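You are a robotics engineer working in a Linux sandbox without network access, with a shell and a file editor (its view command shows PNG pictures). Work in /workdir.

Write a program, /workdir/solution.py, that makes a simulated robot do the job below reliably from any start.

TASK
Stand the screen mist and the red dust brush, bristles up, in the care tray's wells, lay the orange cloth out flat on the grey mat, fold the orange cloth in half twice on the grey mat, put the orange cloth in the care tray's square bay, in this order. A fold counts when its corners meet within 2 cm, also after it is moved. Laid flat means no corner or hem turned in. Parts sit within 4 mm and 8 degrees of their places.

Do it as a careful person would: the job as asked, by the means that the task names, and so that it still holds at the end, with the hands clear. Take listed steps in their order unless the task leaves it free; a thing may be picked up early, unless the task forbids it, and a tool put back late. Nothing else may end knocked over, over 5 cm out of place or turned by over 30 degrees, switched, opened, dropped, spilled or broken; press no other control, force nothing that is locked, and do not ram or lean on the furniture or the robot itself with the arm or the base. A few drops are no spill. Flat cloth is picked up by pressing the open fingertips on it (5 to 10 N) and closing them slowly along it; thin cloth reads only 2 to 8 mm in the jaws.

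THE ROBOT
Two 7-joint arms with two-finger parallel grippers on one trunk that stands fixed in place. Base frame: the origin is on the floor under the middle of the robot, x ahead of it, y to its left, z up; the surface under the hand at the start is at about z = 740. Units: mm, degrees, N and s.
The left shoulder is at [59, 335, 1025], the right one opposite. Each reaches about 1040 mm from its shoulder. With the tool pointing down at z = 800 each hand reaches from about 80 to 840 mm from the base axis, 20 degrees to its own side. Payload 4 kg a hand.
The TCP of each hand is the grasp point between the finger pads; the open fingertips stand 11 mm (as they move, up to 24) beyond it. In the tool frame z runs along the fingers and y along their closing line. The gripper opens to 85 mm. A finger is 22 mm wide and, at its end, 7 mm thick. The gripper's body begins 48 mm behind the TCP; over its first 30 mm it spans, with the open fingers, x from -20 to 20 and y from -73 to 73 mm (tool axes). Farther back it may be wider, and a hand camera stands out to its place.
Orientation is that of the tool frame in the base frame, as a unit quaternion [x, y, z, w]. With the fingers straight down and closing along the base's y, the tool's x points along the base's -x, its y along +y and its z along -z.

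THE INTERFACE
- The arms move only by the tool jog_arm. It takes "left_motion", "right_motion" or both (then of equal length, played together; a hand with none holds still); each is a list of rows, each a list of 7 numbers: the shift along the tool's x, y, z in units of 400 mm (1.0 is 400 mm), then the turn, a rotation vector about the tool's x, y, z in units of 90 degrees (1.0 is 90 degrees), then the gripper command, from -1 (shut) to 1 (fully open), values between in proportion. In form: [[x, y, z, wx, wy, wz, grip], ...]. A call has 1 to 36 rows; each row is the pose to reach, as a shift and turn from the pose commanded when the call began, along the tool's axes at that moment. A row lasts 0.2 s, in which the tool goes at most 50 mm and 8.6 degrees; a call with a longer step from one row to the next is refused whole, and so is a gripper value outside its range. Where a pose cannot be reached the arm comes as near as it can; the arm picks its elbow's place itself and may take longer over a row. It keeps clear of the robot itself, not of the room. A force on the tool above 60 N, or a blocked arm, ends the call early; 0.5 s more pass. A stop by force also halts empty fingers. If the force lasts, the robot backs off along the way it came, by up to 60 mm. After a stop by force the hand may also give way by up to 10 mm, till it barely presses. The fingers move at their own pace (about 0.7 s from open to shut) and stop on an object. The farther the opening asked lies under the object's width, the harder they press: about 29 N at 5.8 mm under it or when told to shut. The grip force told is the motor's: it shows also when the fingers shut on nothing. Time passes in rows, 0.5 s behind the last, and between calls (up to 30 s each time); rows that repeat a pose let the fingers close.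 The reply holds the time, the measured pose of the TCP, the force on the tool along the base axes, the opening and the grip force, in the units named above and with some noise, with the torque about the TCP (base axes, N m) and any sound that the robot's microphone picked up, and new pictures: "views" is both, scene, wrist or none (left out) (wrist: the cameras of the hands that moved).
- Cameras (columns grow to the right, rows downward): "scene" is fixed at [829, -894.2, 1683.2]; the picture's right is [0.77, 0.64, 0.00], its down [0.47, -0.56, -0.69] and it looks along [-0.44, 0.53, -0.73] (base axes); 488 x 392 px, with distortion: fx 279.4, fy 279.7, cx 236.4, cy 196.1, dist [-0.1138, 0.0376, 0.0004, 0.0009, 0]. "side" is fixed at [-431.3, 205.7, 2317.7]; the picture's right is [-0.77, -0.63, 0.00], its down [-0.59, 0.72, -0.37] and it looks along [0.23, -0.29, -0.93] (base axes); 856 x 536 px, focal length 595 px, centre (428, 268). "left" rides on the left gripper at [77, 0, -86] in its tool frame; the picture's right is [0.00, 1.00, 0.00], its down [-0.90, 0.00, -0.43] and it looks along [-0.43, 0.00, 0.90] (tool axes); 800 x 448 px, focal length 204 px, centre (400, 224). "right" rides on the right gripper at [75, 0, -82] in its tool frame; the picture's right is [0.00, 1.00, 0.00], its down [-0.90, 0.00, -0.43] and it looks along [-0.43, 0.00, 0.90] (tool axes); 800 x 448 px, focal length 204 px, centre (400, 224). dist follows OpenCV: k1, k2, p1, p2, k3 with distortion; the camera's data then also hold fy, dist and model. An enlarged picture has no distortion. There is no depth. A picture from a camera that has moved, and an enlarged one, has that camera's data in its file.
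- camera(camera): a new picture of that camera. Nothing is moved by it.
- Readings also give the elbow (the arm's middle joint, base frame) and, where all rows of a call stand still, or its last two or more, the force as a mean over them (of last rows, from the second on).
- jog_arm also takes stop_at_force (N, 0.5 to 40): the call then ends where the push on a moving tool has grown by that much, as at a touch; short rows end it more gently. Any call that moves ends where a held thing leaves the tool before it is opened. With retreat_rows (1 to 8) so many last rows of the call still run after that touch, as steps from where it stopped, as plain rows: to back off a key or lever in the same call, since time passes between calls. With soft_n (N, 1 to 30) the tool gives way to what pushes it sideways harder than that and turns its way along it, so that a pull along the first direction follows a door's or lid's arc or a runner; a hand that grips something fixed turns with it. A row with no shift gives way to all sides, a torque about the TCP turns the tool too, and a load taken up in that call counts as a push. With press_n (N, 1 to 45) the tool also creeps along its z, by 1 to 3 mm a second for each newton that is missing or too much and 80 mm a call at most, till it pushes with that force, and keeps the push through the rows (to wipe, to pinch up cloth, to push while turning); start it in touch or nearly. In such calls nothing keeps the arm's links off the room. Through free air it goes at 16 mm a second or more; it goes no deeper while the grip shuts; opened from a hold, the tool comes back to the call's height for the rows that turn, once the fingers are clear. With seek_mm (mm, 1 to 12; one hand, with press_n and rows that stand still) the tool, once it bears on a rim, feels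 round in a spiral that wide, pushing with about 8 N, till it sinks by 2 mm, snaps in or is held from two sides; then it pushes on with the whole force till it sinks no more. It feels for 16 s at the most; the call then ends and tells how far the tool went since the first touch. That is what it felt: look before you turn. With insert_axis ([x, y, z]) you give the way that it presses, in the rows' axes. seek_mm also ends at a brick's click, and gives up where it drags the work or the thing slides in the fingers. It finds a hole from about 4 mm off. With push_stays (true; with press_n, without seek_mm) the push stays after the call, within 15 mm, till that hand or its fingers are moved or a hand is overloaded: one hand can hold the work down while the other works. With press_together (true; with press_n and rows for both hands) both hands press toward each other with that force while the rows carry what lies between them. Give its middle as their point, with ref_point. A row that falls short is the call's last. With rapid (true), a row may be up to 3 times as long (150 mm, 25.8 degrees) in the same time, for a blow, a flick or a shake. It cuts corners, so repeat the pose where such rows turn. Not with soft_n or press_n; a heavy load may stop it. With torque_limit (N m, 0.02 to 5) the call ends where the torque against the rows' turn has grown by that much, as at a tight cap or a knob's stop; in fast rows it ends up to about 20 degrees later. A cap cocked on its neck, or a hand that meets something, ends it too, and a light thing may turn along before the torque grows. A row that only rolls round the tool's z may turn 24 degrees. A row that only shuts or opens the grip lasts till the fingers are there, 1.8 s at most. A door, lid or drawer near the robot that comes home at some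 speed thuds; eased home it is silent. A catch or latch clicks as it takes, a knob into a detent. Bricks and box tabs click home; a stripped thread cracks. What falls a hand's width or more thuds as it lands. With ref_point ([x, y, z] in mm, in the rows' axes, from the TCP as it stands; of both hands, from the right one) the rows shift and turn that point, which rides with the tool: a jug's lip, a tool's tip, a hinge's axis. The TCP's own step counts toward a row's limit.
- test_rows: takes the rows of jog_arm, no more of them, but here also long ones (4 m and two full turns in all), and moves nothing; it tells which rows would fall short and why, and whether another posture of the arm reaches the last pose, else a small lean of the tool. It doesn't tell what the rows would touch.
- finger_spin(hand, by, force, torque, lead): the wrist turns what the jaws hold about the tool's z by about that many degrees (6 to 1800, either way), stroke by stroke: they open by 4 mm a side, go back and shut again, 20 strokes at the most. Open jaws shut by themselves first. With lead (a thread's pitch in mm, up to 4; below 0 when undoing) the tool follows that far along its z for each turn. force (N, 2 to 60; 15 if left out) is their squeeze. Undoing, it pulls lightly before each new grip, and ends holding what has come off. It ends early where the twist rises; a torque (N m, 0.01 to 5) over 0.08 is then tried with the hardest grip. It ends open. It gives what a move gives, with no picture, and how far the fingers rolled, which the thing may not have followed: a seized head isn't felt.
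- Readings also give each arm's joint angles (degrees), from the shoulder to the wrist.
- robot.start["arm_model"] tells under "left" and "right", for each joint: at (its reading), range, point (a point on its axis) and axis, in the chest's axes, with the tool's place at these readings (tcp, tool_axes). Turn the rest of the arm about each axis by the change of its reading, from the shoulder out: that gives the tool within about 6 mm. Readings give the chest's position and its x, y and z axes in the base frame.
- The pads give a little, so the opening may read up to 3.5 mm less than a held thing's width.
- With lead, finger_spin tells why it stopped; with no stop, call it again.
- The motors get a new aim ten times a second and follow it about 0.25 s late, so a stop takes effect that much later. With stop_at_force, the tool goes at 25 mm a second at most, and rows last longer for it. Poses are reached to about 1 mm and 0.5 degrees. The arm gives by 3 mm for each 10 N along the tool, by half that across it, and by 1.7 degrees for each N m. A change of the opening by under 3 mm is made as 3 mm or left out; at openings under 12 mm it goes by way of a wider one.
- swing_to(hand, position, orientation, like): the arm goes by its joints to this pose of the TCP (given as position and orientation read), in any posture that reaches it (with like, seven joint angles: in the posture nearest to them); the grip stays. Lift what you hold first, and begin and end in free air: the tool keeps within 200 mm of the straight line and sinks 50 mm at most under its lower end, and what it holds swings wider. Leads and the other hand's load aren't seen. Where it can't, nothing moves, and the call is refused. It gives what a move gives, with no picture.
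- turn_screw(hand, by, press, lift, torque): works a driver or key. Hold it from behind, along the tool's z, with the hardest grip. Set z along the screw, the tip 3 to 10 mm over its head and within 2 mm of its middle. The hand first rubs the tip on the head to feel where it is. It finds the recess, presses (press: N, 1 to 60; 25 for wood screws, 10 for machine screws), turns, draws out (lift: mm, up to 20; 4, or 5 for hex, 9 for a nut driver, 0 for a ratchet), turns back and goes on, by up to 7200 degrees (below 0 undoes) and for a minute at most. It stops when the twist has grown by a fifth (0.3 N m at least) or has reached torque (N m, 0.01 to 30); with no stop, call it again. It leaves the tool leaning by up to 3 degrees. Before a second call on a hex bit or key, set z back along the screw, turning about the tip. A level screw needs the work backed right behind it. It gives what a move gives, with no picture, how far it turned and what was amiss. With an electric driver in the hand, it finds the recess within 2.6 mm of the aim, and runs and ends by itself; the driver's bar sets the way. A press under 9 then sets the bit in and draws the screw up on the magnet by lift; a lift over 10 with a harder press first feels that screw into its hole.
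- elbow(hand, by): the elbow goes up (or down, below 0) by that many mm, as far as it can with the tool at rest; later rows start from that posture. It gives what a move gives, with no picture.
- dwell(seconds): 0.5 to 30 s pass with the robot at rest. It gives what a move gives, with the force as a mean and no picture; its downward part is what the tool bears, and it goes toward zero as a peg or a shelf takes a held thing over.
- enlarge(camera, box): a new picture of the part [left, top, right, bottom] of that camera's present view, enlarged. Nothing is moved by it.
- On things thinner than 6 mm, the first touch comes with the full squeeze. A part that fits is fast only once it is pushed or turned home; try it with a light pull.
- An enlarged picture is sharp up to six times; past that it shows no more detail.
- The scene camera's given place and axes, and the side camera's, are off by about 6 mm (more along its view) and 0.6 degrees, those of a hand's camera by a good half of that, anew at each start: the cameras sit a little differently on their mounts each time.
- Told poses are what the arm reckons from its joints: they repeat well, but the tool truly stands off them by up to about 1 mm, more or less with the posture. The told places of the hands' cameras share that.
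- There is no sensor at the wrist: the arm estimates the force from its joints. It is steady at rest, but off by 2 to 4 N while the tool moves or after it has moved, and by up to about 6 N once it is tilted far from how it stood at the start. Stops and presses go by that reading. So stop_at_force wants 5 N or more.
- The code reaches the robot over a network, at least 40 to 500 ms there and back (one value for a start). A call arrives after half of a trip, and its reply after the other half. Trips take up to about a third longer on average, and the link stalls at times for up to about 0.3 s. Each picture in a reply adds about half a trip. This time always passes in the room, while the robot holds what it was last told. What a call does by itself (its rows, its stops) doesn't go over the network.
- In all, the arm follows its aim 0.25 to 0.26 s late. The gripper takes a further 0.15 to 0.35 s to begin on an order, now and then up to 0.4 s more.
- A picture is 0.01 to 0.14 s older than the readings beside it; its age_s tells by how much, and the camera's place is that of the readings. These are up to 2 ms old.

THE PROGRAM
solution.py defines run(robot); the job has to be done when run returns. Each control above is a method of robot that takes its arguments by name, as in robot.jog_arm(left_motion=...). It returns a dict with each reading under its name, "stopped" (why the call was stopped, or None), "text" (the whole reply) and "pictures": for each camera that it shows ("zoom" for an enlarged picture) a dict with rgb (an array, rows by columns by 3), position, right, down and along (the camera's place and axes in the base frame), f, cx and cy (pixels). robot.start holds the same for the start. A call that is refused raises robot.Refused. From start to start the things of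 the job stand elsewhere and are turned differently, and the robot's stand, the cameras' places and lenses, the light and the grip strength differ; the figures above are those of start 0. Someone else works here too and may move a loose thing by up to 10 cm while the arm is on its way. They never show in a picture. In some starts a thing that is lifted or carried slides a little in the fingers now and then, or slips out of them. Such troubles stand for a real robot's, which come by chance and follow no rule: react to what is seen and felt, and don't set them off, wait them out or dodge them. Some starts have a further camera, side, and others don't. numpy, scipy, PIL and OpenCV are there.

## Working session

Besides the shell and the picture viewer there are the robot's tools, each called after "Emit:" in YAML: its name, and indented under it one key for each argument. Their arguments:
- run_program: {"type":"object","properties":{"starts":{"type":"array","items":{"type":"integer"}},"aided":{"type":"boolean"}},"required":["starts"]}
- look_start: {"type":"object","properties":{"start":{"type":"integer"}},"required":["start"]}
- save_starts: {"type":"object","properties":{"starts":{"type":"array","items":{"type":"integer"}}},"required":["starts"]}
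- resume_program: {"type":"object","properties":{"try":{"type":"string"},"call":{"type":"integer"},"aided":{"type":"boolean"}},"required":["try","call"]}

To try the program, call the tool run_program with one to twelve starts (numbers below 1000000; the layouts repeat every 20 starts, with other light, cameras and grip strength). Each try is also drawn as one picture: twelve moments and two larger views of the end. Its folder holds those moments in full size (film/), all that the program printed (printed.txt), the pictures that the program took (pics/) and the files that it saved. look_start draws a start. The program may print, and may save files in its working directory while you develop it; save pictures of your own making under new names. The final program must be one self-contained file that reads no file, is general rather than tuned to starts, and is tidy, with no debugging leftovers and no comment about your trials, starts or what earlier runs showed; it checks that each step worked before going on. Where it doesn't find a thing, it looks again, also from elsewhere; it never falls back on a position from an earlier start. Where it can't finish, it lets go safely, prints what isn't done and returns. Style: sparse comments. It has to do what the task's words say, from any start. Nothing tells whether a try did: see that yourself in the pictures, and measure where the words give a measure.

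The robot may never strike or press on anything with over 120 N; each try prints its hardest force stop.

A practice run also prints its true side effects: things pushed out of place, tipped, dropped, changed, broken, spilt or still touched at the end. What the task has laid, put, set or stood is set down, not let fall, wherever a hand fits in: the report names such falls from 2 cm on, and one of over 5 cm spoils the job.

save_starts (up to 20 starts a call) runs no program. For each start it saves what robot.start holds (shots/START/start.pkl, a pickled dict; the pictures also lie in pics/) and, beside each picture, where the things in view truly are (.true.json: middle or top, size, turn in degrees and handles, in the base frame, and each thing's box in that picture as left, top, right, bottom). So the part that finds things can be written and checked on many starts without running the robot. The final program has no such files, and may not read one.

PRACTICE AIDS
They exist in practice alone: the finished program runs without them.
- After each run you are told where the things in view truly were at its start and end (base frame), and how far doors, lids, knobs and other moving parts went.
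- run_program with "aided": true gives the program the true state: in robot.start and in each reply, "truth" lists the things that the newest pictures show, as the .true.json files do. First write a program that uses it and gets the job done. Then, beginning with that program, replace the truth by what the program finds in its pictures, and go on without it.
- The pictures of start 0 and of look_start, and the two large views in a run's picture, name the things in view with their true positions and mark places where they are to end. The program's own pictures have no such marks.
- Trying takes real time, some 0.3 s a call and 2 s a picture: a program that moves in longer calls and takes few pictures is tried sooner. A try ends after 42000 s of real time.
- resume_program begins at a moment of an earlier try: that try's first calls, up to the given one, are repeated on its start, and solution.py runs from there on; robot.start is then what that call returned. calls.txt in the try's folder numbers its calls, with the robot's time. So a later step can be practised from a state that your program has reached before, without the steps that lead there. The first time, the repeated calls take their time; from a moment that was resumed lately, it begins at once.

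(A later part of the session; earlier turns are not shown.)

Emit:
run_program:
  starts: [60,61,62,63,64,65,66,67,68,69,70,74]
  aided: true

```text
start 60: the program ran to its end; ended at 422 s after 189 calls; force stops 0; side effects: microfibre is still touched; picture: runs/052_start60/film.png
truly, at the start (base frame, mm): screen mist middle [516.0, 294.0, 785.0], turned -87.0 degrees; red dust brush middle [508.0, 224.0, 768.0], turned 44.0 degrees; orange cloth middle [555.0, -303.0, 762.0], its own corners [[553.0, -313.0, 741.0], [534.0, -404.0, 741.0], [555.0, -283.0, 808.0], [616.0, -231.0, 741.0]], 27% lying open; grey mat top [668.0, -45.0, 740.0], turned -90.0 degrees; care tray's square bay top [657.0, 265.0, 744.0], turned -90.0 degrees; care tray middle [688.0, 265.0, 755.0], turned -90.0 degrees
truly, at the end (base frame, mm): screen mist middle [787.0, 324.0, 789.0], turned -87.0 degrees; red dust brush middle [787.0, 207.0, 772.0], turned 44.0 degrees; orange cloth middle [610.0, -216.0, 757.0], its own corners [[568.0, -133.0, 741.0], [609.0, -304.0, 740.0], [586.0, -304.0, 785.0], [641.0, -47.0, 751.0]], 26% lying open; grey mat top [668.0, -45.0, 740.0], turned -90.0 degrees; care tray's square bay top [657.0, 265.0, 744.0], turned -90.0 degrees; white charging lead middle [767.0, -410.0, 742.0]; black charging lead middle [768.0, -534.0, 742.0]; small flat plug middle [866.0, -384.0, 744.0], turned -90.0 degrees; wide plug middle [867.0, -436.0, 744.0], turned -90.0 degrees; round pin plug middle [870.0, -508.0, 744.0], turned -90.0 degrees; wide plug middle [867.0, -560.0, 744.0], turned -90.0 degrees; white charging lead middle [768.0, -658.0, 742.0]; care tray middle [688.0, 265.0, 755.0], turned -90.0 degrees; silver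 phone middle [1001.0, -405.0, 772.0], turned -90.0 degrees; small flat plug middle [866.0, -632.0, 744.0], turned -90.0 degrees; purple phone middle [983.0, -490.0, 772.0], turned -90.0 degrees

start 61: the program ran to its end; ended at 380 s after 181 calls; force stops 0; side effects: none; picture: runs/052_start61/film.png
truly, at the start (base frame, mm): screen mist middle [346.0, 287.0, 785.0], turned -65.0 degrees; red dust brush middle [365.0, 223.0, 768.0], turned 102.0 degrees; orange cloth middle [401.0, -263.0, 764.0], its own corners [[405.0, -269.0, 740.0], [388.0, -363.0, 741.0], [408.0, -234.0, 778.0], [436.0, -170.0, 741.0]], 23% lying open; grey mat top [518.0, 5.0, 740.0], turned -90.0 degrees; care tray's square bay top [507.0, 315.0, 744.0], turned -90.0 degrees; care tray middle [538.0, 315.0, 755.0], turned -90.0 degrees; white charging lead middle [617.0, -360.0, 742.0]
truly, at the end (base frame, mm): screen mist middle [637.0, 373.0, 789.0], turned -65.0 degrees; red dust brush middle [637.0, 256.0, 772.0], turned 102.0 degrees; orange cloth middle [503.0, 309.0, 752.0], its own corners [[576.0, 254.0, 746.0], [559.0, 230.0, 745.0], [571.0, 236.0, 746.0], [550.0, 236.0, 750.0]], 24% lying open; grey mat top [518.0, 5.0, 740.0], turned -90.0 degrees; care tray's square bay top [507.0, 315.0, 744.0], turned -90.0 degrees; care tray middle [538.0, 315.0, 755.0], turned -90.0 degrees; white charging lead middle [617.0, -360.0, 742.0]; small flat plug middle [716.0, -334.0, 744.0], turned -90.0 degrees; black charging lead middle [618.0, -484.0, 742.0]; wide plug middle [717.0, -386.0, 744.0], turned -90.0 degrees

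start 62: the program ran to its end; ended at 439 s after 219 calls; force stops 0; side effects: microfibre is still touched; picture: runs/052_start62/film.png
truly, at the start (base frame, mm): screen mist middle [349.0, 353.0, 785.0], turned 64.0 degrees; red dust brush middle [340.0, 220.0, 768.0], turned -126.0 degrees; orange cloth middle [447.0, -240.0, 758.0], its own corners [[448.0, -248.0, 741.0], [458.0, -344.0, 741.0], [440.0, -263.0, 787.0], [493.0, -160.0, 741.0]], 26% lying open; grey mat top [518.0, 5.0, 740.0], turned -90.0 degrees; care tray's square bay top [507.0, 315.0, 744.0], turned -90.0 degrees; care tray middle [538.0, 315.0, 755.0], turned -90.0 degrees; white charging lead middle [617.0, -360.0, 742.0]; small flat plug middle [716.0, -334.0, 744.0], turned -90.0 degrees; wide plug middle [717.0, -386.0, 744.0], turned -90.0 degrees; black charging lead middle [617.0, -484.0, 742.0]; round pin plug middle [720.0, -458.0, 744.0], turned -90.0 degrees; silver phone middle [851.0, -355.0, 772.0], turned -90.0 degrees
truly, at the end (base frame, mm): screen mist middle [637.0, 372.0, 789.0], turned 64.0 degrees; red dust brush middle [637.0, 256.0, 772.0], turned -127.0 degrees; orange cloth middle [540.0, -9.0, 744.0], its own corners [[634.0, -127.0, 782.0], [614.0, 135.0, 742.0], [393.0, 120.0, 741.0], [449.0, -110.0, 741.0]], 71% lying open; grey mat top [518.0, 5.0, 740.0], turned -90.0 degrees; care tray's square bay top [507.0, 315.0, 744.0], turned -90.0 degrees; care tray middle [538.0, 315.0, 755.0], turned -90.0 degrees; small flat plug middle [716.0, -334.0, 744.0], turned -90.0 degrees; white charging lead middle [617.0, -360.0, 742.0]; wide plug middle [717.0, -386.0, 744.0], turned -90.0 degrees; microscope work board middle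 [758.0, 35.0, 511.0], turned -90.0 degrees; silver phone middle [851.0, -355.0, 772.0], turned -90.0 degrees; round pin plug middle [720.0, -458.0, 744.0], turned -90.0 degrees; black charging lead middle [617.0, -484.0, 742.0]; purple phone middle [833.0, -440.0, 772.0], turned -90.0 degrees; wide plug middle [717.0, -510.0, 744.0], turned -90.0 degrees

start 63: the program ran to its end; ended at 436 s after 228 calls; force stops 1, the hardest at 62 N; side effects: none; picture: runs/052_start63/film.png
truly, at the start (base frame, mm): screen mist middle [472.0, 238.0, 785.0], turned -90.0 degrees; red dust brush middle [448.0, 188.0, 768.0], turned 5.0 degrees; orange cloth middle [508.0, -368.0, 767.0], its own corners [[520.0, -378.0, 741.0], [492.0, -467.0, 741.0], [503.0, -344.0, 788.0], [572.0, -273.0, 741.0]], 22% lying open; grey mat top [618.0, -95.0, 740.0], turned -90.0 degrees; care tray's square bay top [607.0, 215.0, 744.0], turned -90.0 degrees; care tray middle [638.0, 215.0, 755.0], turned -90.0 degrees; white charging lead middle [717.0, -460.0, 742.0]
truly, at the end (base frame, mm): screen mist middle [736.0, 274.0, 789.0], turned -121.0 degrees; red dust brush middle [737.0, 157.0, 772.0], turned 5.0 degrees; orange cloth middle [620.0, -93.0, 741.0], its own corners [[770.0, -160.0, 741.0], [470.0, -161.0, 741.0], [469.0, -161.0, 742.0], [765.0, -163.0, 741.0]], 52% lying open; grey mat top [618.0, -95.0, 740.0], turned -90.0 degrees; care tray's square bay top [607.0, 215.0, 744.0], turned -90.0 degrees; care tray middle [638.0, 215.0, 755.0], turned -90.0 degrees

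start 64: the program ran to its end; ended at 431 s after 230 calls; force stops 0; side effects: none; picture: runs/052_start64/film.png
truly, at the start (base frame, mm): screen mist middle [401.0, 405.0, 785.0], turned -83.0 degrees; red dust brush middle [393.0, 336.0, 768.0], turned 152.0 degrees; orange cloth middle [470.0, -209.0, 763.0], its own corners [[468.0, -224.0, 742.0], [460.0, -310.0, 741.0], [470.0, -178.0, 783.0], [483.0, -108.0, 741.0]], 22% lying open; grey mat top [568.0, 55.0, 740.0], turned -90.0 degrees; care tray's square bay top [557.0, 365.0, 744.0], turned -90.0 degrees; white charging lead middle [667.0, -310.0, 742.0]; care tray middle [588.0, 365.0, 755.0], turned -90.0 degrees; small flat plug middle [766.0, -284.0, 744.0], turned -90.0 degrees; wide plug middle [767.0, -336.0, 744.0], turned -90.0 degrees; black charging lead middle [667.0, -434.0, 742.0]; round pin plug middle [770.0, -408.0, 744.0], turned -90.0 degrees
truly, at the end (base frame, mm): screen mist middle [687.0, 423.0, 789.0], turned -83.0 degrees; red dust brush middle [687.0, 307.0, 772.0], turned 152.0 degrees; orange cloth middle [568.0, 46.0, 742.0], its own corners [[417.0, -103.0, 741.0], [433.0, 193.0, 741.0], [710.0, 193.0, 741.0], [714.0, -99.0, 741.0]], 100% lying open; grey mat top [568.0, 55.0, 740.0], turned -90.0 degrees; care tray's square bay top [557.0, 365.0, 744.0], turned -90.0 degrees; care tray middle [588.0, 365.0, 755.0], turned -90.0 degrees; white charging lead middle [667.0, -310.0, 742.0]; small flat plug middle [766.0, -284.0, 744.0], turned -90.0 degrees; black charging lead middle [667.0, -434.0, 742.0]; wide plug middle [767.0, -336.0, 744.0], turned -90.0 degrees

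start 65: the program ran to its end; ended at 458 s after 212 calls; force stops 0; side effects: microfibre is still touched; picture: runs/052_start65/film.png
truly, at the start (base frame, mm): screen mist middle [437.0, 275.0, 785.0], turned -89.0 degrees; red dust brush middle [459.0, 194.0, 768.0], turned -158.0 degrees; orange cloth middle [517.0, -360.0, 763.0], its own corners [[518.0, -371.0, 740.0], [524.0, -463.0, 741.0], [520.0, -332.0, 779.0], [542.0, -256.0, 741.0]], 23% lying open; grey mat top [618.0, -45.0, 740.0], turned -90.0 degrees; care tray's square bay top [607.0, 265.0, 744.0], turned -90.0 degrees; white charging lead middle [717.0, -410.0, 742.0]; care tray middle [638.0, 265.0, 755.0], turned -90.0 degrees; small flat plug middle [816.0, -384.0, 744.0], turned -90.0 degrees
truly, at the end (base frame, mm): screen mist middle [737.0, 324.0, 789.0], turned -89.0 degrees; red dust brush middle [737.0, 207.0, 772.0], turned -158.0 degrees; orange cloth middle [634.0, -47.0, 744.0], its own corners [[515.0, -187.0, 741.0], [520.0, 76.0, 770.0], [753.0, 102.0, 751.0], [779.0, -186.0, 741.0]], 84% lying open; grey mat top [618.0, -45.0, 740.0], turned -90.0 degrees; care tray's square bay top [607.0, 265.0, 744.0], turned -90.0 degrees; care tray middle [638.0, 265.0, 755.0], turned -90.0 degrees; white charging lead middle [717.0, -410.0, 742.0]; small flat plug middle [816.0, -384.0, 744.0], turned -90.0 degrees; wide plug middle [817.0, -436.0, 744.0], turned -90.0 degrees; black charging lead middle [718.0, -534.0, 742.0]

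start 66: the program ran to its end; ended at 438 s after 212 calls; force stops 0; side effects: none; picture: runs/052_start66/film.png
truly, at the start (base frame, mm): screen mist middle [343.0, 343.0, 785.0], turned -81.0 degrees; red dust brush middle [344.0, 250.0, 768.0], turned -147.0 degrees; orange cloth middle [411.0, -296.0, 762.0], its own corners [[423.0, -301.0, 741.0], [411.0, -393.0, 741.0], [399.0, -279.0, 807.0], [459.0, -199.0, 741.0]], 24% lying open; grey mat top [518.0, 5.0, 740.0], turned -90.0 degrees; care tray's square bay top [507.0, 315.0, 744.0], turned -90.0 degrees; care tray middle [538.0, 315.0, 755.0], turned -90.0 degrees; white charging lead middle [617.0, -360.0, 742.0]; small flat plug middle [716.0, -334.0, 744.0], turned -90.0 degrees; wide plug middle [717.0, -386.0, 744.0], turned -90.0 degrees; black charging lead middle [617.0, -484.0, 742.0]; round pin plug middle [720.0, -458.0, 744.0], turned -90.0 degrees; silver phone middle [851.0, -355.0, 772.0], turned -90.0 degrees
truly, at the end (base frame, mm): screen mist middle [637.0, 373.0, 789.0], turned -80.0 degrees; red dust brush middle [637.0, 256.0, 772.0], turned -146.0 degrees; orange cloth middle [535.0, 0.0, 742.0], its own corners [[395.0, -143.0, 741.0], [408.0, 141.0, 741.0], [677.0, 141.0, 741.0], [675.0, -150.0, 745.0]], 89% lying open; grey mat top [518.0, 5.0, 740.0], turned -90.0 degrees; care tray's square bay top [507.0, 315.0, 744.0], turned -90.0 degrees; care tray middle [538.0, 315.0, 755.0], turned -90.0 degrees; white charging lead middle [617.0, -360.0, 742.0]; small flat plug middle [716.0, -334.0, 744.0], turned -90.0 degrees; wide plug middle [717.0, -386.0, 744.0], turned -90.0 degrees; black charging lead middle [617.0, -484.0, 742.0]

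start 67: the program ran to its end; ended at 429 s after 187 calls; force stops 0; side effects: microfibre is still touched; picture: runs/052_start67/film.png
truly, at the start (base frame, mm): screen mist middle [444.0, 254.0, 785.0], turned 36.0 degrees; red dust brush middle [468.0, 188.0, 768.0], turned 24.0 degrees; orange cloth middle [524.0, -261.0, 758.0], its own corners [[550.0, -269.0, 749.0], [546.0, -350.0, 741.0], [525.0, -241.0, 768.0], [588.0, -169.0, 741.0]], 29% lying open; grey mat top [618.0, -45.0, 740.0], turned -90.0 degrees; care tray's square bay top [607.0, 265.0, 744.0], turned -90.0 degrees; care tray middle [638.0, 265.0, 755.0], turned -90.0 degrees; white charging lead middle [717.0, -410.0, 742.0]
truly, at the end (base frame, mm): screen mist middle [737.0, 324.0, 789.0], turned 36.0 degrees; red dust brush middle [737.0, 207.0, 772.0], turned 24.0 degrees; orange cloth middle [662.0, -22.0, 744.0], its own corners [[574.0, 154.0, 743.0], [665.0, 69.0, 750.0], [724.0, -197.0, 750.0], [499.0, -127.0, 741.0]], 75% lying open; grey mat top [618.0, -45.0, 740.0], turned -90.0 degrees; care tray's square bay top [607.0, 265.0, 744.0], turned -90.0 degrees; care tray middle [638.0, 265.0, 755.0], turned -90.0 degrees; small flat plug middle [816.0, -384.0, 744.0], turned -90.0 degrees; white charging lead middle [717.0, -410.0, 742.0]; wide plug middle [817.0, -436.0, 744.0], turned -90.0 degrees; silver phone middle [951.0, -405.0, 772.0], turned -90.0 degrees; round pin plug middle [820.0, -508.0, 744.0], turned -90.0 degrees; black charging lead middle [718.0, -534.0, 742.0]; purple phone middle [933.0, -490.0, 772.0], turned -90.0 degrees; wide plug middle [817.0, -560.0, 744.0], turned -90.0 degrees; black phone middle [951.0, -572.0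, 772.0], turned -90.0 degrees

start 68: the program ran to its end; ended at 425 s after 231 calls; force stops 0; side effects: none; picture: runs/052_start68/film.png
truly, at the start (base frame, mm): screen mist middle [463.0, 374.0, 785.0], turned 45.0 degrees; red dust brush middle [436.0, 273.0, 768.0], turned -87.0 degrees; orange cloth middle [511.0, -223.0, 764.0], its own corners [[523.0, -224.0, 741.0], [524.0, -322.0, 741.0], [491.0, -205.0, 803.0], [552.0, -113.0, 745.0]], 24% lying open; grey mat top [618.0, 55.0, 740.0], turned -90.0 degrees; care tray's square bay top [607.0, 365.0, 744.0], turned -90.0 degrees; care tray middle [638.0, 365.0, 755.0], turned -90.0 degrees; white charging lead middle [717.0, -310.0, 742.0]; small flat plug middle [816.0, -284.0, 744.0], turned -90.0 degrees
truly, at the end (base frame, mm): screen mist middle [737.0, 421.0, 789.0], turned 45.0 degrees; red dust brush middle [736.0, 305.0, 772.0], turned -80.0 degrees; orange cloth middle [614.0, 53.0, 741.0], its own corners [[758.0, 205.0, 741.0], [760.0, -92.0, 741.0], [489.0, -97.0, 741.0], [460.0, 198.0, 741.0]], 99% lying open; grey mat top [618.0, 55.0, 740.0], turned -90.0 degrees; care tray's square bay top [607.0, 364.0, 744.0], turned -90.0 degrees; care tray middle [638.0, 364.0, 755.0], turned -90.0 degrees; white charging lead middle [717.0, -310.0, 742.0]; small flat plug middle [816.0, -284.0, 744.0], turned -90.0 degrees; wide plug middle [817.0, -336.0, 744.0], turned -90.0 degrees; black charging lead middle [717.0, -434.0, 742.0]

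start 69: the program ran to its end; ended at 446 s after 221 calls; force stops 0; side effects: none; picture: runs/052_start69/film.png
truly, at the start (base frame, mm): screen mist middle [444.0, 399.0, 785.0], turned 167.0 degrees; red dust brush middle [453.0, 322.0, 768.0], turned 31.0 degrees; orange cloth middle [538.0, -207.0, 761.0], its own corners [[560.0, -210.0, 741.0], [552.0, -296.0, 741.0], [541.0, -199.0, 783.0], [603.0, -125.0, 741.0]], 25% lying open; grey mat top [618.0, 55.0, 740.0], turned -90.0 degrees; care tray's square bay top [607.0, 365.0, 744.0], turned -90.0 degrees; care tray middle [638.0, 365.0, 755.0], turned -90.0 degrees
truly, at the end (base frame, mm): screen mist middle [735.0, 424.0, 789.0], turned 167.0 degrees; red dust brush middle [735.0, 307.0, 772.0], turned 32.0 degrees; orange cloth middle [634.0, 56.0, 743.0], its own corners [[771.0, 197.0, 745.0], [778.0, -86.0, 743.0], [487.0, -86.0, 741.0], [504.0, 194.0, 741.0]], 88% lying open; grey mat top [618.0, 55.0, 740.0], turned -90.0 degrees; care tray's square bay top [606.0, 365.0, 744.0], turned -90.0 degrees; care tray middle [637.0, 365.0, 755.0], turned -90.0 degrees; white charging lead middle [717.0, -310.0, 742.0]; small flat plug middle [816.0, -284.0, 744.0], turned -90.0 degrees; wide plug middle [817.0, -336.0, 744.0], turned -90.0 degrees; black charging lead middle [717.0, -434.0, 742.0]

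start 70: the program ran to its end; ended at 446 s after 234 calls; force stops 0; side effects: none; picture: runs/052_start70/film.png
truly, at the start (base frame, mm): screen mist middle [450.0, 443.0, 785.0], turned -98.0 degrees; red dust brush middle [473.0, 342.0, 768.0], turned -94.0 degrees; orange cloth middle [500.0, -145.0, 760.0], its own corners [[501.0, -141.0, 741.0], [475.0, -230.0, 741.0], [453.0, -176.0, 778.0], [569.0, -111.0, 743.0]], 24% lying open; grey mat top [618.0, 105.0, 740.0], turned -90.0 degrees; care tray's square bay top [607.0, 415.0, 744.0], turned -90.0 degrees; care tray middle [638.0, 415.0, 755.0], turned -90.0 degrees; white charging lead middle [717.0, -260.0, 742.0]
truly, at the end (base frame, mm): screen mist middle [737.0, 472.0, 789.0], turned -99.0 degrees; red dust brush middle [737.0, 357.0, 772.0], turned -97.0 degrees; orange cloth middle [617.0, 106.0, 742.0], its own corners [[765.0, 36.0, 742.0], [467.0, 43.0, 746.0], [466.0, 38.0, 741.0], [765.0, 36.0, 741.0]], 51% lying open; grey mat top [618.0, 105.0, 740.0], turned -90.0 degrees; care tray's square bay top [607.0, 415.0, 744.0], turned -90.0 degrees; care tray middle [638.0, 415.0, 755.0], turned -90.0 degrees

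start 74: the program ran to its end; ended at 448 s after 191 calls; force stops 0; side effects: microfibre is still touched; picture: runs/052_start74/film.png
truly, at the start (base frame, mm): screen mist middle [552.0, 348.0, 785.0], turned 26.0 degrees; red dust brush middle [557.0, 263.0, 768.0], turned 119.0 degrees; orange cloth middle [627.0, -288.0, 766.0], its own corners [[624.0, -288.0, 741.0], [608.0, -381.0, 741.0], [676.0, -292.0, 782.0], [683.0, -174.0, 741.0]], 22% lying open; grey mat top [718.0, 5.0, 740.0], turned -90.0 degrees; care tray's square bay top [707.0, 315.0, 744.0], turned -90.0 degrees; care tray middle [738.0, 315.0, 755.0], turned -90.0 degrees; white charging lead middle [817.0, -360.0, 742.0]
truly, at the end (base frame, mm): screen mist middle [837.0, 373.0, 789.0], turned 26.0 degrees; red dust brush middle [836.0, 257.0, 772.0], turned 117.0 degrees; orange cloth middle [739.0, -11.0, 745.0], its own corners [[582.0, -31.0, 746.0], [755.0, 169.0, 745.0], [677.0, -24.0, 741.0], [768.0, -196.0, 741.0]], 62% lying open; grey mat top [718.0, 5.0, 740.0], turned -90.0 degrees; care tray's square bay top [707.0, 315.0, 744.0], turned -90.0 degrees; care tray middle [738.0, 315.0, 755.0], turned -90.0 degrees; white charging lead middle [817.0, -360.0, 742.0]; small flat plug middle [916.0, -334.0, 744.0], turned -90.0 degrees; wide plug middle [917.0, -386.0, 744.0], turned -90.0 degrees; black charging lead middle [817.0, -484.0, 742.0]; round pin plug middle [920.0, -458.0, 744.0], turned -90.0 degrees; silver phone middle [1051.0, -355.0, 772.0], turned -90.0 degrees; wide plug middle [917.0, -510.0, 744.0], turned -90.0 degrees; purple phone middle [1033.0, -440.0, 772.0], turned -90.0 degrees; white charging lead middle [817.0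, -608.0, 742.0]; small flat plug middle [916.0, -582.0, 744.0], turned -90.0 degrees
```

```bash
cd /workdir; sed -i "s/elif not m and re.match('\[A-Z\]{4}',l)/elif not m and re.match('(?!TRAY|LOCATED|AT GRIP|SEATED)[A-Z]{3}',l)/" story.py; python3 story.py 052; grep -h -E '^(AT GRIP|SEATED|LOCATED)' runs/052_start6[038]/log.txt
```

```text
60: STOP30 SHORT -0.4 MIST DONE STOP49 SHORT -0.3 BRUSH DONE o21/27 r51+@62 TRAIL o35/37 l51+@71 <269.92> LAY_AWAY o60/63 r51+@83 <281.27> LAY_AWAY [turn_over ] [open_up ] o81/84 l51/r51+@96 <277.62> o85/90 o87/91 o90/94 SMOOTH o90/94 o91/95 SMOOTH l51/r51+@140 <282.34> RECOVER o32/41 l51/r51-@159 o30/38 l66/r66+@167 <236.0> LAY_AWAY o23/27 o23/27 [turn_over ] o25/28 r51+@187 TRAIL GIVEUP cap
61: STOP30 SHORT -0.2 MIST DONE STOP49 SHORT -0.2 BRUSH DONE o20/23 r51+@62 TRAIL o37/39 l51+@71 <308.52> LAY_AWAY o55/56 r51+@83 <247.37> LAY_AWAY [turn_over ] [open_up ] o71/75 l51/r51+@96 <281.23> o87/91 o96/99 o97/100 SMOOTH [spread ] l46/r46+@127 [fold_once T] o48/51 CHECK [ 1.9 -1.2] 5.9 pairs [1, 5] spread 300 [fold_again F] o45/48 CHECK [-6.9  4.9] 17.7 pairs [5, 3] spread 294 <147.3> [left_behind 0] [fold_again T] o23/27 CHECK [-1.7 -1.8] 8.5 pairs [3, 14] spread 17 l52+@174 [left_behind 0] [stow T] BAY [ 2.2 -1.7] 9.8 [-1, -6] spread 31 [[71, -60, 2], [54, - ALL DONE
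62: STOP30 SHORT -0.1 MIST DONE STOP49 SHORT 0.2 BRUSH DONE o23/26 r51+@62 TRAIL o49/52 l51+@71 <326.08> LAY_AWAY o50/53 r51+@83 <240.94> LAY_AWAY [turn_over ] [open_up ] o75/79 l51/r51+@96 <279.74> o89/92 o95/100 o96/100 SMOOTH [spread ] l46/r46+@127 [fold_once T] o48/51 CHECK [-1.5  1.8] 5.4 pairs [4, 1] spread 299 [fold_again F] o44/47 CHECK [-11.1   5.5] 19.6 pairs [7, 2] spread 290 o44/47 l51/r51+@156 <313.71> LAY_AWAY o57/59 r51+@168 <300.32> LAY_AWAY [turn_over ] o34/36 l51/r51+@181 <214.65> LAY_AWAY o65/67 [turn_over ] o66/69 l51/r51+@198 <268.99> o74/79 l51/r51+@214 <251.45> LAY_AWAY GIVEUP cap
63: STOP30 SHORT -0.1 MIST DONE STOP49 SHORT -0.1 BRUSH DONE o19/22 r51+@62 TRAIL o34/36 l51+@71 <238.8> LAY_AWAY o42/45 r51+@83 <234.07> LAY_AWAY [turn_over ] [open_up ] o38/42 l51/r51+@96 <319.33> LAY_AWAY o37/39 o37/39 [turn_over ] o37/40 l51/r51+@115 <238.96> LAY_AWAY o82/84 [turn_over ] o86/88 l51/r51-@134 o77/80 l66/r66+@142 <305.85> LAY_AWAY o68/68 [turn_over ] o68/70 l51/r51+@159 <273.26> LAY_AWAY o80/82 [turn_over ] o82/85 l51/r51+@176 <267.42> LAY_AWAY o84/84 [turn_over ] o84/87 l51/r51+@193 <280.48> STOP197 o93/95 o98/100 o98/100 SMOOTH [spread ] l46/r46+@224 [fold_once T] GIVEUP cap
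64: STOP30 SHORT -0.3 MIST DONE STOP49 SHORT -0.3 BRUSH DONE o20/22 r51+@62 TRAIL o36/37 l51+@71 <213.79> LAY_AWAY o35/39 r51+@83 <281.92> LAY_AWAY [turn_over ] [open_up ] o32/34 l51/r51+@96 <316.79> LAY_AWAY o45/47 r51+@108 <235.55> LAY_AWAY [turn_over ] o68/70 l51/r51+@121 <243.57> LAY_AWAY o71/73 [turn_over ] o72/75 l51/r51+@138 <251.79> o71/75 l51/r51+@154 <245.56> LAY_AWAY o74/76 [turn_over ] o74/76 l51/r51+@171 <273.29> o79/82 o84/86 o84/87 SMOOTH o84/87 o84/88 SMOOTH l51/r51+@215 <289.32> o88/90 GIVEUP cap
65: STOP30 SHORT -0.5 MIST DONE STOP49 SHORT -0.0 BRUSH DONE o20/23 r51+@62 TRAIL o30/32 l51+@71 <210.74> LAY_AWAY o27/30 o27/30 [turn_over ] [open_up ] o29/32 r51+@91 TRAIL o32/36 l51+@100 <223.64> LAY_AWAY o40/42 o40/42 [turn_over ] [open_up ] o40/43 l51/r51+@119 <239.97> LAY_AWAY o58/60 r51+@131 <234.43> LAY_AWAY [turn_over ] o69/72 l51/r51+@144 <239.88> LAY_AWAY o71/74 [turn_over ] o72/77 l51/r51+@161 <263.18> o74/79 l51/r51-@179 o69/73 l66/r66+@187 <235.65> LAY_AWAY o62/63 [turn_over ] o65/69 l51/r51+@204 <280.15> GIVEUP cap
66: STOP30 SHORT -0.5 MIST DONE STOP49 SHORT -0.2 BRUSH DONE o22/24 r51+@62 TRAIL o29/31 l51+@71 <270.83> LAY_AWAY o58/60 r51+@83 <283.0> LAY_AWAY [turn_over ] [open_up ] o62/65 l51/r51+@96 <287.99> LAY_AWAY o71/73 [turn_over ] o73/76 l51/r51+@113 <275.91> o87/91 o91/95 o91/96 SMOOTH o96/100 o98/100 SMOOTH [spread ] l46/r46+@158 [fold_once T] o48/51 CHECK [-1.6  0.8] 4.7 pairs [1, 1] spread 299 [fold_again F] o42/45 CHECK [-15.7   2.7] 24.3 pairs [6, 13] spread 286 o42/45 l51/r51+@187 <309.25> LAY_AWAY o61/62 [turn_over ] o63/67 l51/r51+@204 <272.9> GIVEUP cap
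67: STOP30 SHORT -0.2 MIST DONE STOP49 SHORT -0.3 BRUSH DONE o27/28 r51+@62 TRAIL o30/32 l51+@71 <198.54> LAY_AWAY o57/59 [turn_over ] [open_up ] o59/60 l51/r51+@88 <272.36> LAY_AWAY o75/75 [turn_over ] o75/78 l51/r51+@105 <269.28> LAY_AWAY o81/83 [turn_over ] o81/84 l51/r51+@122 <281.94> o90/96 o96/100 o97/100 SMOOTH [spread ] l46/r46+@153 [fold_once T] o49/53 CHECK [1.1 0.3] 5.0 pairs [13, 5] spread 301 [fold_again F] o43/46 CHECK [-7.   2.6] 24.0 pairs [33, 2] spread 295 o43/46 l51/r51+@182 <303.65> LAY_AWAY GIVEUP cap
68: STOP30 SHORT -0.1 MIST DONE STOP49 SHORT -0.0 BRUSH DONE o22/24 r51+@62 TRAIL o32/33 l51+@71 <265.69> LAY_AWAY o36/40 o36/40 [turn_over ] [open_up ] o37/40 l51/r51+@90 <207.97> LAY_AWAY o66/68 [turn_over ] o67/70 l51/r51+@107 <266.71> LAY_AWAY o73/75 [turn_over ] o75/79 l51/r51+@124 <256.06> LAY_AWAY o72/74 [turn_over ] o72/76 l51/r51+@141 <270.06> o82/86 o85/89 o86/91 SMOOTH o86/90 o88/91 SMOOTH l51/r51+@185 <283.66> LAY_AWAY o86/87 [turn_over ] o85/89 l51/r51+@202 <277.44> o88/94 o87/92 o90/93 SMOOTH GIVEUP cap
69: STOP30 SHORT 4.3 STOP31 SOUGHT 4.5 MIST DONE STOP50 SHORT 10.8 STOP51 SOUGHT -1.1 BRUSH DONE o20/25 r51+@64 TRAIL o38/40 l51+@73 <296.27> LAY_AWAY o37/39 r51+@85 <258.27> LAY_AWAY [turn_over ] [open_up ] o78/82 l51/r51+@98 <267.25> LAY_AWAY o75/77 [turn_over ] o74/77 l51/r51+@115 <274.9> o93/99 o97/100 o97/100 SMOOTH [spread ] l46/r46+@146 [fold_once T] o48/51 CHECK [ 0.9 -1. ] 4.7 pairs [1, 1] spread 300 <142.18> [left_behind 0] [fold_again T] o28/31 CHECK [51.4 30. ] 54.3 pairs [34, 7] spread 128 o28/31 r51+@179 TRAIL o34/38 l51+@188 <304.47> LAY_AWAY o43/45 r51+@200 <241.83> LAY_AWAY [turn_over ] [open_up ] o75/78 l51/r51+@213 <277.28> GIVEUP cap
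70: STOP30 SHORT -0.2 MIST DONE STOP49 SHORT -0.3 BRUSH DONE o19/24 r51+@62 TRAIL o36/37 o36/37 o36/37 o36/37 [open_up ] o35/39 l51/r51+@82 <217.7> LAY_AWAY o43/45 r51+@94 <248.22> LAY_AWAY [turn_over ] o63/66 l51/r51+@107 <241.08> LAY_AWAY o80/81 [turn_over ] o82/85 l51/r51+@124 <273.84> o80/84 o83/88 o90/95 SMOOTH o90/95 o92/97 SMOOTH l51/r51+@168 <266.2> LAY_AWAY o82/86 [turn_over ] o83/88 l51/r51+@185 <281.58> o91/94 o93/98 o94/99 SMOOTH o96/100 o97/100 SMOOTH [spread ] l46/r46+@230 [fold_once T] GIVEUP cap
74: STOP30 SHORT 0.3 MIST DONE STOP49 SHORT -0.0 BRUSH DONE o19/22 r51+@62 TRAIL o29/31 l51+@71 <324.91> LAY_AWAY o46/49 r51+@83 <229.62> LAY_AWAY [turn_over ] [open_up ] o76/80 l51/r51+@96 <278.02> LAY_AWAY o81/85 [turn_over ] o82/86 l51/r51+@113 <279.81> o90/96 o98/100 o98/100 SMOOTH [spread ] l46/r46+@144 [fold_once T] o49/52 CHECK [ 5.8 -0.5] 17.1 pairs [4, 5] spread 303 <141.49> [left_behind 0] [fold_again T] o31/33 CHECK [28.7 50.9] 43.4 pairs [23, 98] spread 150 o31/33 r51+@177 TRAIL o46/47 l51+@186 <364.63> LAY_AWAY GIVEUP cap
LOCATED [514.8 295.6 740. ] 0 0.77
AT GRIP [ 0.3 -0.3  0. ] 0.93
SEATED [0.4 0.5] 0.88
LOCATED [508.  225.3 740. ] 0 0.66
AT GRIP [-0.   0.1  0. ] 0.91
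SEATED [ 0.1 -0.2] 0.87
LOCATED [469.9 240.  739.3] 0 0.77
AT GRIP [0.2 0.3 0. ] 0.9
SEATED [-1.5  0.9] 0.86
LOCATED [446.5 188.9 739.3] 0 0.73
AT GRIP [-0.3  0.   0. ] 0.97
SEATED [-0.7  0.3] 0.97
LOCATED [462.3 371.9 741.4] 0 0.77
AT GRIP [-0.1 -0.2  0. ] 0.92
SEATED [ 0.  -2.5] 0.86
LOCATED [434.3 271.5 741.4] 0 0.87
AT GRIP [-0.2 -0.3  0. ] 0.93
SEATED [-0.1 -1.3] 0.93
```

```bash
cd /workdir && for s in 61 62 66 69 74; do echo == $s; grep -E 'fold_again|lay_ridge|lay_down|unpinch<gather' runs/052_start$s/log.txt | grep -v '^>>' | awk '/fold_again/{f=1} f' | grep -v -E 'touch_down|came' | sed -E 's/^(#[0-9]+) [^ ]+ jog_ ([a-z_]+)<[a-z_]+/\1 \2/; s/ r-?[0-9.]+ / /g' | cut -c1-220 | head -$([ $s = 61 ] && echo 22 || echo 10); done
```

```text
== 61
#135 fold_again | l [513,147,940] [91,-14,0] w85.1 F[0,-1,-1] | r [522,-131,941] [-89,-20,0] w85.1 F[-1,1,1] C[[667,-62,742],[370,-67,745],[367,-64,741],[666,-62,741]] 0.51
#138 bare_lower_layer | l [516,73,765] [92,-25,0] w46.2 F[-1,2,7] T-0.13 | r [521,-55,763] [-88,-6,0] w46.2 F[0,-5,9] T-0.13 C[[664,-62,742],[373,-66,746],[369,-64,741],[666,-62,741]] 0.51
#139 bare_lower_layer | l [516,68,765] [92,-14,0] w46.6 F[-2,3,8] T-0.13 | r [521,-59,764] [-89,-20,0] w46.6 F[-1,-3,8] T0.01 C[[664,-62,742],[373,-66,746],[369,-64,741],[666,-62,741]] 0.51
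#140 gather | l [516,67,766] [92,-14,0] w4.8 F[-2,1,9] T-0.20 | r [520,-58,767] [-88,-20,0] w0.0 F[-3,-3,10] T0.07 C[[661,-50,742],[376,-55,744],[374,-56,741],[660,-52,742]] 0.48
#141 gather | l [515,67,782] [92,-14,0] w1.9 F[1,-1,-1] | r [518,-57,782] [-88,-21,0] w0.0 F[0,1,1] C[[661,-47,743],[376,-53,744],[373,-54,741],[660,-50,742]] 0.48 STOP stopped in row 3 (right hand): the held thing left 
#142 unpinch | l [515,66,771] [92,-14,0] w1.9 F[0,-1,4] | r [519,-57,770] [-88,-21,0] w0.0 F[-2,1,2] C[[661,-47,743],[376,-53,744],[373,-54,741],[660,-50,742]] 0.48
#143 unpinch | l [515,66,770] [92,-14,0] w1.9 F[1,-1,4] T-0.11 | r [519,-56,768] [-88,-21,0] w0.0 F[-2,0,5] T0.17 C[[661,-47,743],[376,-53,744],[373,-54,741],[660,-50,742]] 0.48
#144 unpinch | l [515,66,764] [92,-14,0] w51.1 F[-1,0,5] T-0.21 | r [518,-54,763] [-88,-20,0] w51.4 F[0,0,4] T-0.03 C[[667,-51,742],[376,-54,743],[373,-54,741],[662,-52,741]] 0.47
#145 unpinch | l [515,66,793] [92,-14,0] w51.1 F[0,-1,0] | r [518,-55,791] [-88,-20,0] w51.4 F[0,1,0] C[[667,-51,742],[375,-54,744],[373,-54,741],[662,-52,741]] 0.48
#149 fold_again | l [520,156,941] [90,-14,0] w85.1 F[-2,-1,1] | r [522,-125,941] [-90,-20,0] w85.1 F[0,0,1] C[[667,-51,742],[375,-54,744],[373,-54,741],[662,-52,741]] 0.48
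#152 bare_lower_layer | l [521,82,764] [90,-25,-1] w46.6 F[-1,3,7] T-0.38 | r [522,-48,763] [-90,-6,0] w46.2 F[0,-4,6] T0.16 C[[663,-54,742],[377,-53,744],[374,-54,741],[662,-53,741]] 0.46
#153 bare_lower_layer | l [521,77,764] [91,-14,0] w46.6 F[-2,4,9] T-0.08 | r [522,-53,764] [-90,-20,0] w46.6 F[-2,-3,9] T0.08 C[[663,-54,742],[377,-53,744],[374,-54,741],[662,-52,741]] 0.46
#154 gather | l [522,76,767] [91,-14,0] w2.2 F[1,0,10] T0.04 | r [521,-52,767] [-90,-20,0] w5.2 F[-4,0,10] T0.04 C[[651,-58,742],[392,-57,745],[387,-58,741],[652,-57,741]] 0.43
#155 gather | l [520,77,781] [91,-14,0] w2.2 F[-1,-1,0] | r [521,-51,782] [-90,-20,0] w2.2 F[-2,1,-1] C[[648,-58,742],[397,-59,745],[392,-60,741],[650,-57,741]] 0.44
#156 stretch | l [520,83,781] [91,-14,0] w1.9 F[0,-5,0] | r [520,-58,782] [-90,-21,0] w2.2 F[-1,5,0] C[[647,-58,742],[397,-59,744],[392,-59,741],[649,-57,741]] 0.45
#157 carry | l [520,82,816] [91,-14,0] w1.9 F[-1,-3,0] | r [520,-58,816] [-90,-20,0] w2.2 F[-1,2,-2] C[[632,-60,742],[412,-60,744],[406,-60,741],[634,-59,741]] 0.4
#159 carry | l [521,82,894] [90,-14,0] w1.9 F[1,-2,0] | r [521,-58,896] [-90,-20,0] w2.2 F[1,2,-1] C[[539,-64,751],[502,-61,751],[508,-61,741],[531,-58,742]] 0.1
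#160 carry | l [758,74,918] [91,-14,-6] w1.9 F[-1,-4,1] | r [758,-66,918] [-89,-20,6] w2.2 F[0,2,0] C[[772,-69,771],[744,-69,772],[746,-66,760],[757,-62,760]] 0.07
#161 carry | l [518,72,780] [91,-14,0] w2.2 F[1,-4,2] | r [517,-67,781] [-89,-20,0] w2.2 F[2,2,2] C[[642,-69,744],[627,-66,741],[641,-67,742],[644,-65,744]] 0.23
#162 lay_down | l [468,72,831] [91,-14,0] w50.3 F[0,-1,0] | r [468,-68,832] [-89,-20,0] w49.6 F[1,0,1] C[[639,-70,744],[624,-67,741],[638,-69,742],[641,-67,744]] 0.27
#177 carry | l [514,188,874] [0,0,0] w5.9 F[-1,-1,0] C[[572,173,758],[557,163,741],[569,166,743],[547,165,745]] 0.09
#178 carry | l [515,355,778] [0,0,-30] w5.9 F[0,-2,2] C[[576,249,746],[559,224,745],[571,231,746],[550,231,751]] 0.22
== 62
#135 fold_again | l [521,150,939] [89,-14,1] w85.1 F[0,-1,1] | r [518,-132,940] [-90,-20,0] w84.7 F[1,-1,-2] C[[667,-64,741],[369,-62,742],[370,-61,741],[668,-60,741]] 0.51
#138 bare_lower_layer | l [520,77,764] [89,-25,0] w46.9 F[0,3,4] T0.18 | r [519,-56,763] [-91,-5,0] w46.4 F[0,-6,8] T-0.29 C[[666,-63,741],[372,-62,742],[371,-62,741],[668,-60,741]] 0.51
#139 bare_lower_layer | l [521,72,764] [90,-14,0] w47.5 F[-3,5,8] T-0.01 | r [519,-61,764] [-90,-20,0] w46.9 F[-1,-6,8] T-0.35 C[[666,-63,741],[372,-62,742],[371,-62,741],[668,-60,741]] 0.51
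#140 gather | l [522,70,766] [90,-14,0] w7.7 F[0,1,9] T0.10 | r [519,-60,766] [-90,-20,0] w7.7 F[-3,-3,8] T0.02 C[[661,-53,742],[377,-52,742],[375,-54,741],[664,-54,741]] 0.47
#141 gather | l [519,70,781] [90,-14,0] w2.0 F[0,-1,-3] | r [518,-59,781] [-90,-21,0] w0.0 F[0,-2,-1] C[[658,-51,742],[376,-52,742],[375,-54,741],[663,-54,741]] 0.47 STOP stopped in row 3 (right hand): the held thing lef
#142 unpinch | l [520,71,770] [90,-14,0] w2.0 F[-1,0,2] | r [518,-59,769] [-90,-21,0] w0.0 F[0,0,-1] C[[658,-51,742],[376,-52,742],[375,-54,741],[664,-54,741]] 0.47
#143 unpinch | l [520,70,768] [90,-14,0] w2.0 F[-1,0,5] T0.17 | r [518,-58,768] [-90,-21,0] w0.0 F[-1,-2,6] T0.04 C[[658,-51,742],[376,-52,742],[375,-54,741],[664,-54,741]] 0.47
#144 unpinch | l [519,70,763] [90,-14,0] w51.7 F[-1,2,5] T0.08 | r [518,-56,764] [-90,-21,0] w51.7 F[0,-2,5] T-0.18 C[[656,-57,741],[374,-52,741],[375,-54,741],[663,-54,741]] 0.47
#145 unpinch | l [519,69,792] [90,-14,0] w51.3 F[1,0,-1] | r [517,-55,791] [-90,-21,0] w50.8 F[-1,-1,0] C[[657,-57,741],[374,-52,741],[375,-54,741],[664,-54,741]] 0.47
== 66
#166 fold_again | l [521,148,940] [89,-14,0] w84.8 F[1,0,1] | r [516,-130,940] [-91,-20,0] w85.1 F[1,0,1] C[[666,-64,741],[367,-59,741],[368,-60,741],[665,-63,742]] 0.51
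#169 bare_lower_layer | l [520,76,765] [89,-25,0] w46.4 F[0,3,6] T-0.21 | r [518,-53,763] [-91,-6,0] w46.4 F[1,-4,8] T-0.30 C[[665,-64,741],[370,-60,741],[372,-61,741],[662,-62,742]] 0.5
#170 bare_lower_layer | l [520,71,764] [89,-14,0] w46.4 F[0,2,8] T0.10 | r [518,-58,763] [-91,-20,0] w46.8 F[0,-3,9] T-0.26 C[[665,-64,741],[370,-60,741],[372,-61,741],[663,-62,742]] 0.5
#171 gather | l [522,70,767] [89,-14,0] w7.2 F[1,1,8] T-0.12 | r [515,-57,765] [-91,-20,0] w0.0 F[-5,-3,9] T-0.25 C[[664,-59,741],[371,-46,741],[386,-50,742],[651,-61,741]] 0.47
#172 gather | l [520,70,781] [89,-14,0] w2.0 F[0,0,2] | r [517,-58,782] [-91,-20,0] w0.0 F[1,0,1] C[[659,-49,741],[371,-45,741],[387,-49,742],[648,-52,741]] 0.45 STOP stopped in row 3 (right hand): the held thing left th
#173 unpinch | l [520,70,771] [89,-14,0] w2.0 F[0,0,7] | r [517,-57,770] [-91,-20,0] w0.0 F[1,-1,1] C[[659,-49,741],[371,-43,741],[386,-47,742],[650,-52,741]] 0.45
#174 unpinch | l [520,70,772] [89,-14,0] w2.0 F[0,0,6] T-0.04 | r [517,-56,766] [-91,-20,0] w0.0 F[-1,-2,3] T-0.23 C[[659,-49,741],[371,-42,741],[387,-47,742],[650,-52,741]] 0.45
#175 unpinch | l [519,69,764] [89,-14,0] w51.7 F[0,0,4] T-0.09 | r [517,-54,762] [-92,-20,0] w51.1 F[1,0,5] T-0.32 C[[658,-50,741],[372,-41,741],[385,-46,742],[652,-51,741]] 0.45
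#176 unpinch | l [520,68,793] [89,-14,0] w51.7 F[1,1,1] | r [517,-54,790] [-92,-20,0] w51.1 F[2,0,0] C[[658,-50,741],[372,-41,741],[385,-46,742],[652,-50,742]] 0.45
== 69
#154 fold_again | l [617,199,940] [90,-14,0] w85.2 F[-1,-1,0] | r [619,-80,940] [-91,-20,0] w85.2 F[-1,0,0] C[[466,-13,741],[467,-12,742],[766,-13,742],[765,-13,741]] 0.51
#157 bare_lower_layer | l [618,124,764] [90,-25,0] w46.8 F[-2,4,7] T0.10 | r [620,-4,764] [-90,-6,0] w46.8 F[-1,-5,6] T-0.10 C[[466,-13,741],[472,-12,742],[764,-13,742],[765,-13,741]] 0.51
#158 bare_lower_layer | l [618,120,764] [90,-14,0] w46.5 F[-1,4,7] T0.32 | r [620,-7,765] [-90,-20,0] w46.5 F[0,-2,8] T0.20 C[[468,-13,741],[473,-12,742],[764,-13,742],[764,-13,741]] 0.51
#159 gather | l [618,117,767] [90,-14,0] w6.0 F[-3,0,8] T-0.06 | r [618,-8,767] [-90,-20,0] w2.0 F[-2,-2,8] T-0.27 C[[472,-5,741],[489,-4,742],[747,-4,742],[756,-8,741]] 0.46
#160 gather | l [617,119,780] [90,-14,0] w2.0 F[-2,-1,-1] | r [617,-6,780] [-90,-21,0] w2.0 F[0,0,-1] C[[472,-4,741],[494,-4,742],[739,-9,742],[756,-7,741]] 0.47
#161 stretch | l [617,123,781] [90,-14,0] w1.5 F[-1,-3,0] | r [617,-12,780] [-90,-21,0] w2.0 F[-1,2,0] C[[473,-4,741],[492,-5,742],[740,-9,742],[756,-7,741]] 0.47 STOP stopped in row 5 (left hand): the force on the tool 
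#162 carry | l [617,123,815] [90,-14,0] w1.5 F[0,-1,-1] | r [617,-11,816] [-90,-21,0] w2.0 F[-1,1,0] C[[478,1,741],[504,-5,742],[725,-9,742],[753,-2,741]] 0.44
#164 carry | l [617,122,898] [90,-14,0] w1.5 F[-1,-1,0] | r [618,-11,898] [-90,-20,0] w2.0 F[-2,0,0] C[[530,34,741],[605,-1,750],[619,-3,750],[701,41,741]] 0.22
#165 carry | l [764,120,921] [90,-14,-6] w1.5 F[-1,1,-1] | r [763,-14,921] [-90,-20,9] w2.0 F[-1,-2,0] C[[681,86,741],[757,-4,773],[760,-5,773],[750,71,741]] 0.14
#166 carry | l [520,120,780] [90,-14,0] w2.0 F[0,0,1] | r [520,-14,778] [-90,-20,0] w2.0 F[0,1,0] C[[681,85,740],[639,2,741],[646,-4,742],[703,113,748]] 0.29
== 74
#152 fold_again | l [686,152,939] [91,-14,0] w85.1 F[0,1,-1] | r [690,-127,940] [-90,-20,0] w85.1 F[-2,0,0] C[[538,-54,742],[542,-54,741],[841,-60,741],[836,-57,742]] 0.52
#155 bare_lower_layer | l [689,80,765] [90,-25,0] w46.8 F[-1,5,6] T-0.10 | r [691,-50,763] [-89,-6,1] w46.4 F[-1,-4,7] T0.21 C[[542,-55,742],[543,-54,741],[841,-60,741],[832,-57,742]] 0.51
#156 bare_lower_layer | l [690,75,764] [91,-14,0] w46.4 F[-1,4,6] T-0.07 | r [691,-52,764] [-89,-20,0] w50.8 F[-3,-1,7] T0.85 C[[542,-54,742],[544,-54,741],[841,-60,741],[832,-57,742]] 0.5
#157 gather | l [692,74,767] [91,-14,-1] w7.9 F[3,2,9] T-0.28 | r [692,-53,767] [-90,-20,0] w2.0 F[-1,-2,9] T0.47 C[[562,-48,742],[547,-46,741],[837,-50,741],[821,-51,742]] 0.44
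#158 gather | l [689,74,779] [90,-14,0] w1.6 F[0,1,0] | r [690,-52,780] [-89,-20,0] w2.0 F[-2,1,0] C[[563,-45,742],[547,-46,741],[837,-50,741],[817,-54,742]] 0.42
#159 stretch | l [688,78,780] [90,-14,0] w1.6 F[0,-1,1] | r [689,-56,780] [-89,-20,0] w2.0 F[-1,2,-1] C[[564,-45,742],[548,-46,741],[836,-51,741],[816,-55,742]] 0.42 STOP stopped in row 4 (left hand): the force on the to
#160 carry | l [688,77,814] [90,-14,0] w1.6 F[1,0,0] | r [690,-56,815] [-89,-20,0] w2.0 F[-1,1,0] C[[582,-45,742],[554,-40,742],[831,-51,741],[802,-63,741]] 0.41
#162 carry | l [689,77,900] [90,-14,0] w1.6 F[0,0,-1] | r [689,-56,900] [-90,-20,0] w2.0 F[-2,0,-1] C[[684,-40,746],[588,34,741],[765,-43,741],[729,-65,756]] 0.21
#163 carry | l [829,70,923] [90,-14,-21] w1.6 F[1,0,-1] | r [829,-64,924] [-90,-20,21] w2.0 F[0,0,1] C[[838,-49,771],[737,77,741],[807,-25,741],[862,-71,777]] 0.17
#164 carry | l [588,69,778] [90,-14,0] w2.0 F[0,0,2] | r [588,-65,780] [-90,-20,0] w2.0 F[-1,4,0] C[[710,-47,741],[731,82,745],[749,-16,741],[714,-68,741]] 0.32
```

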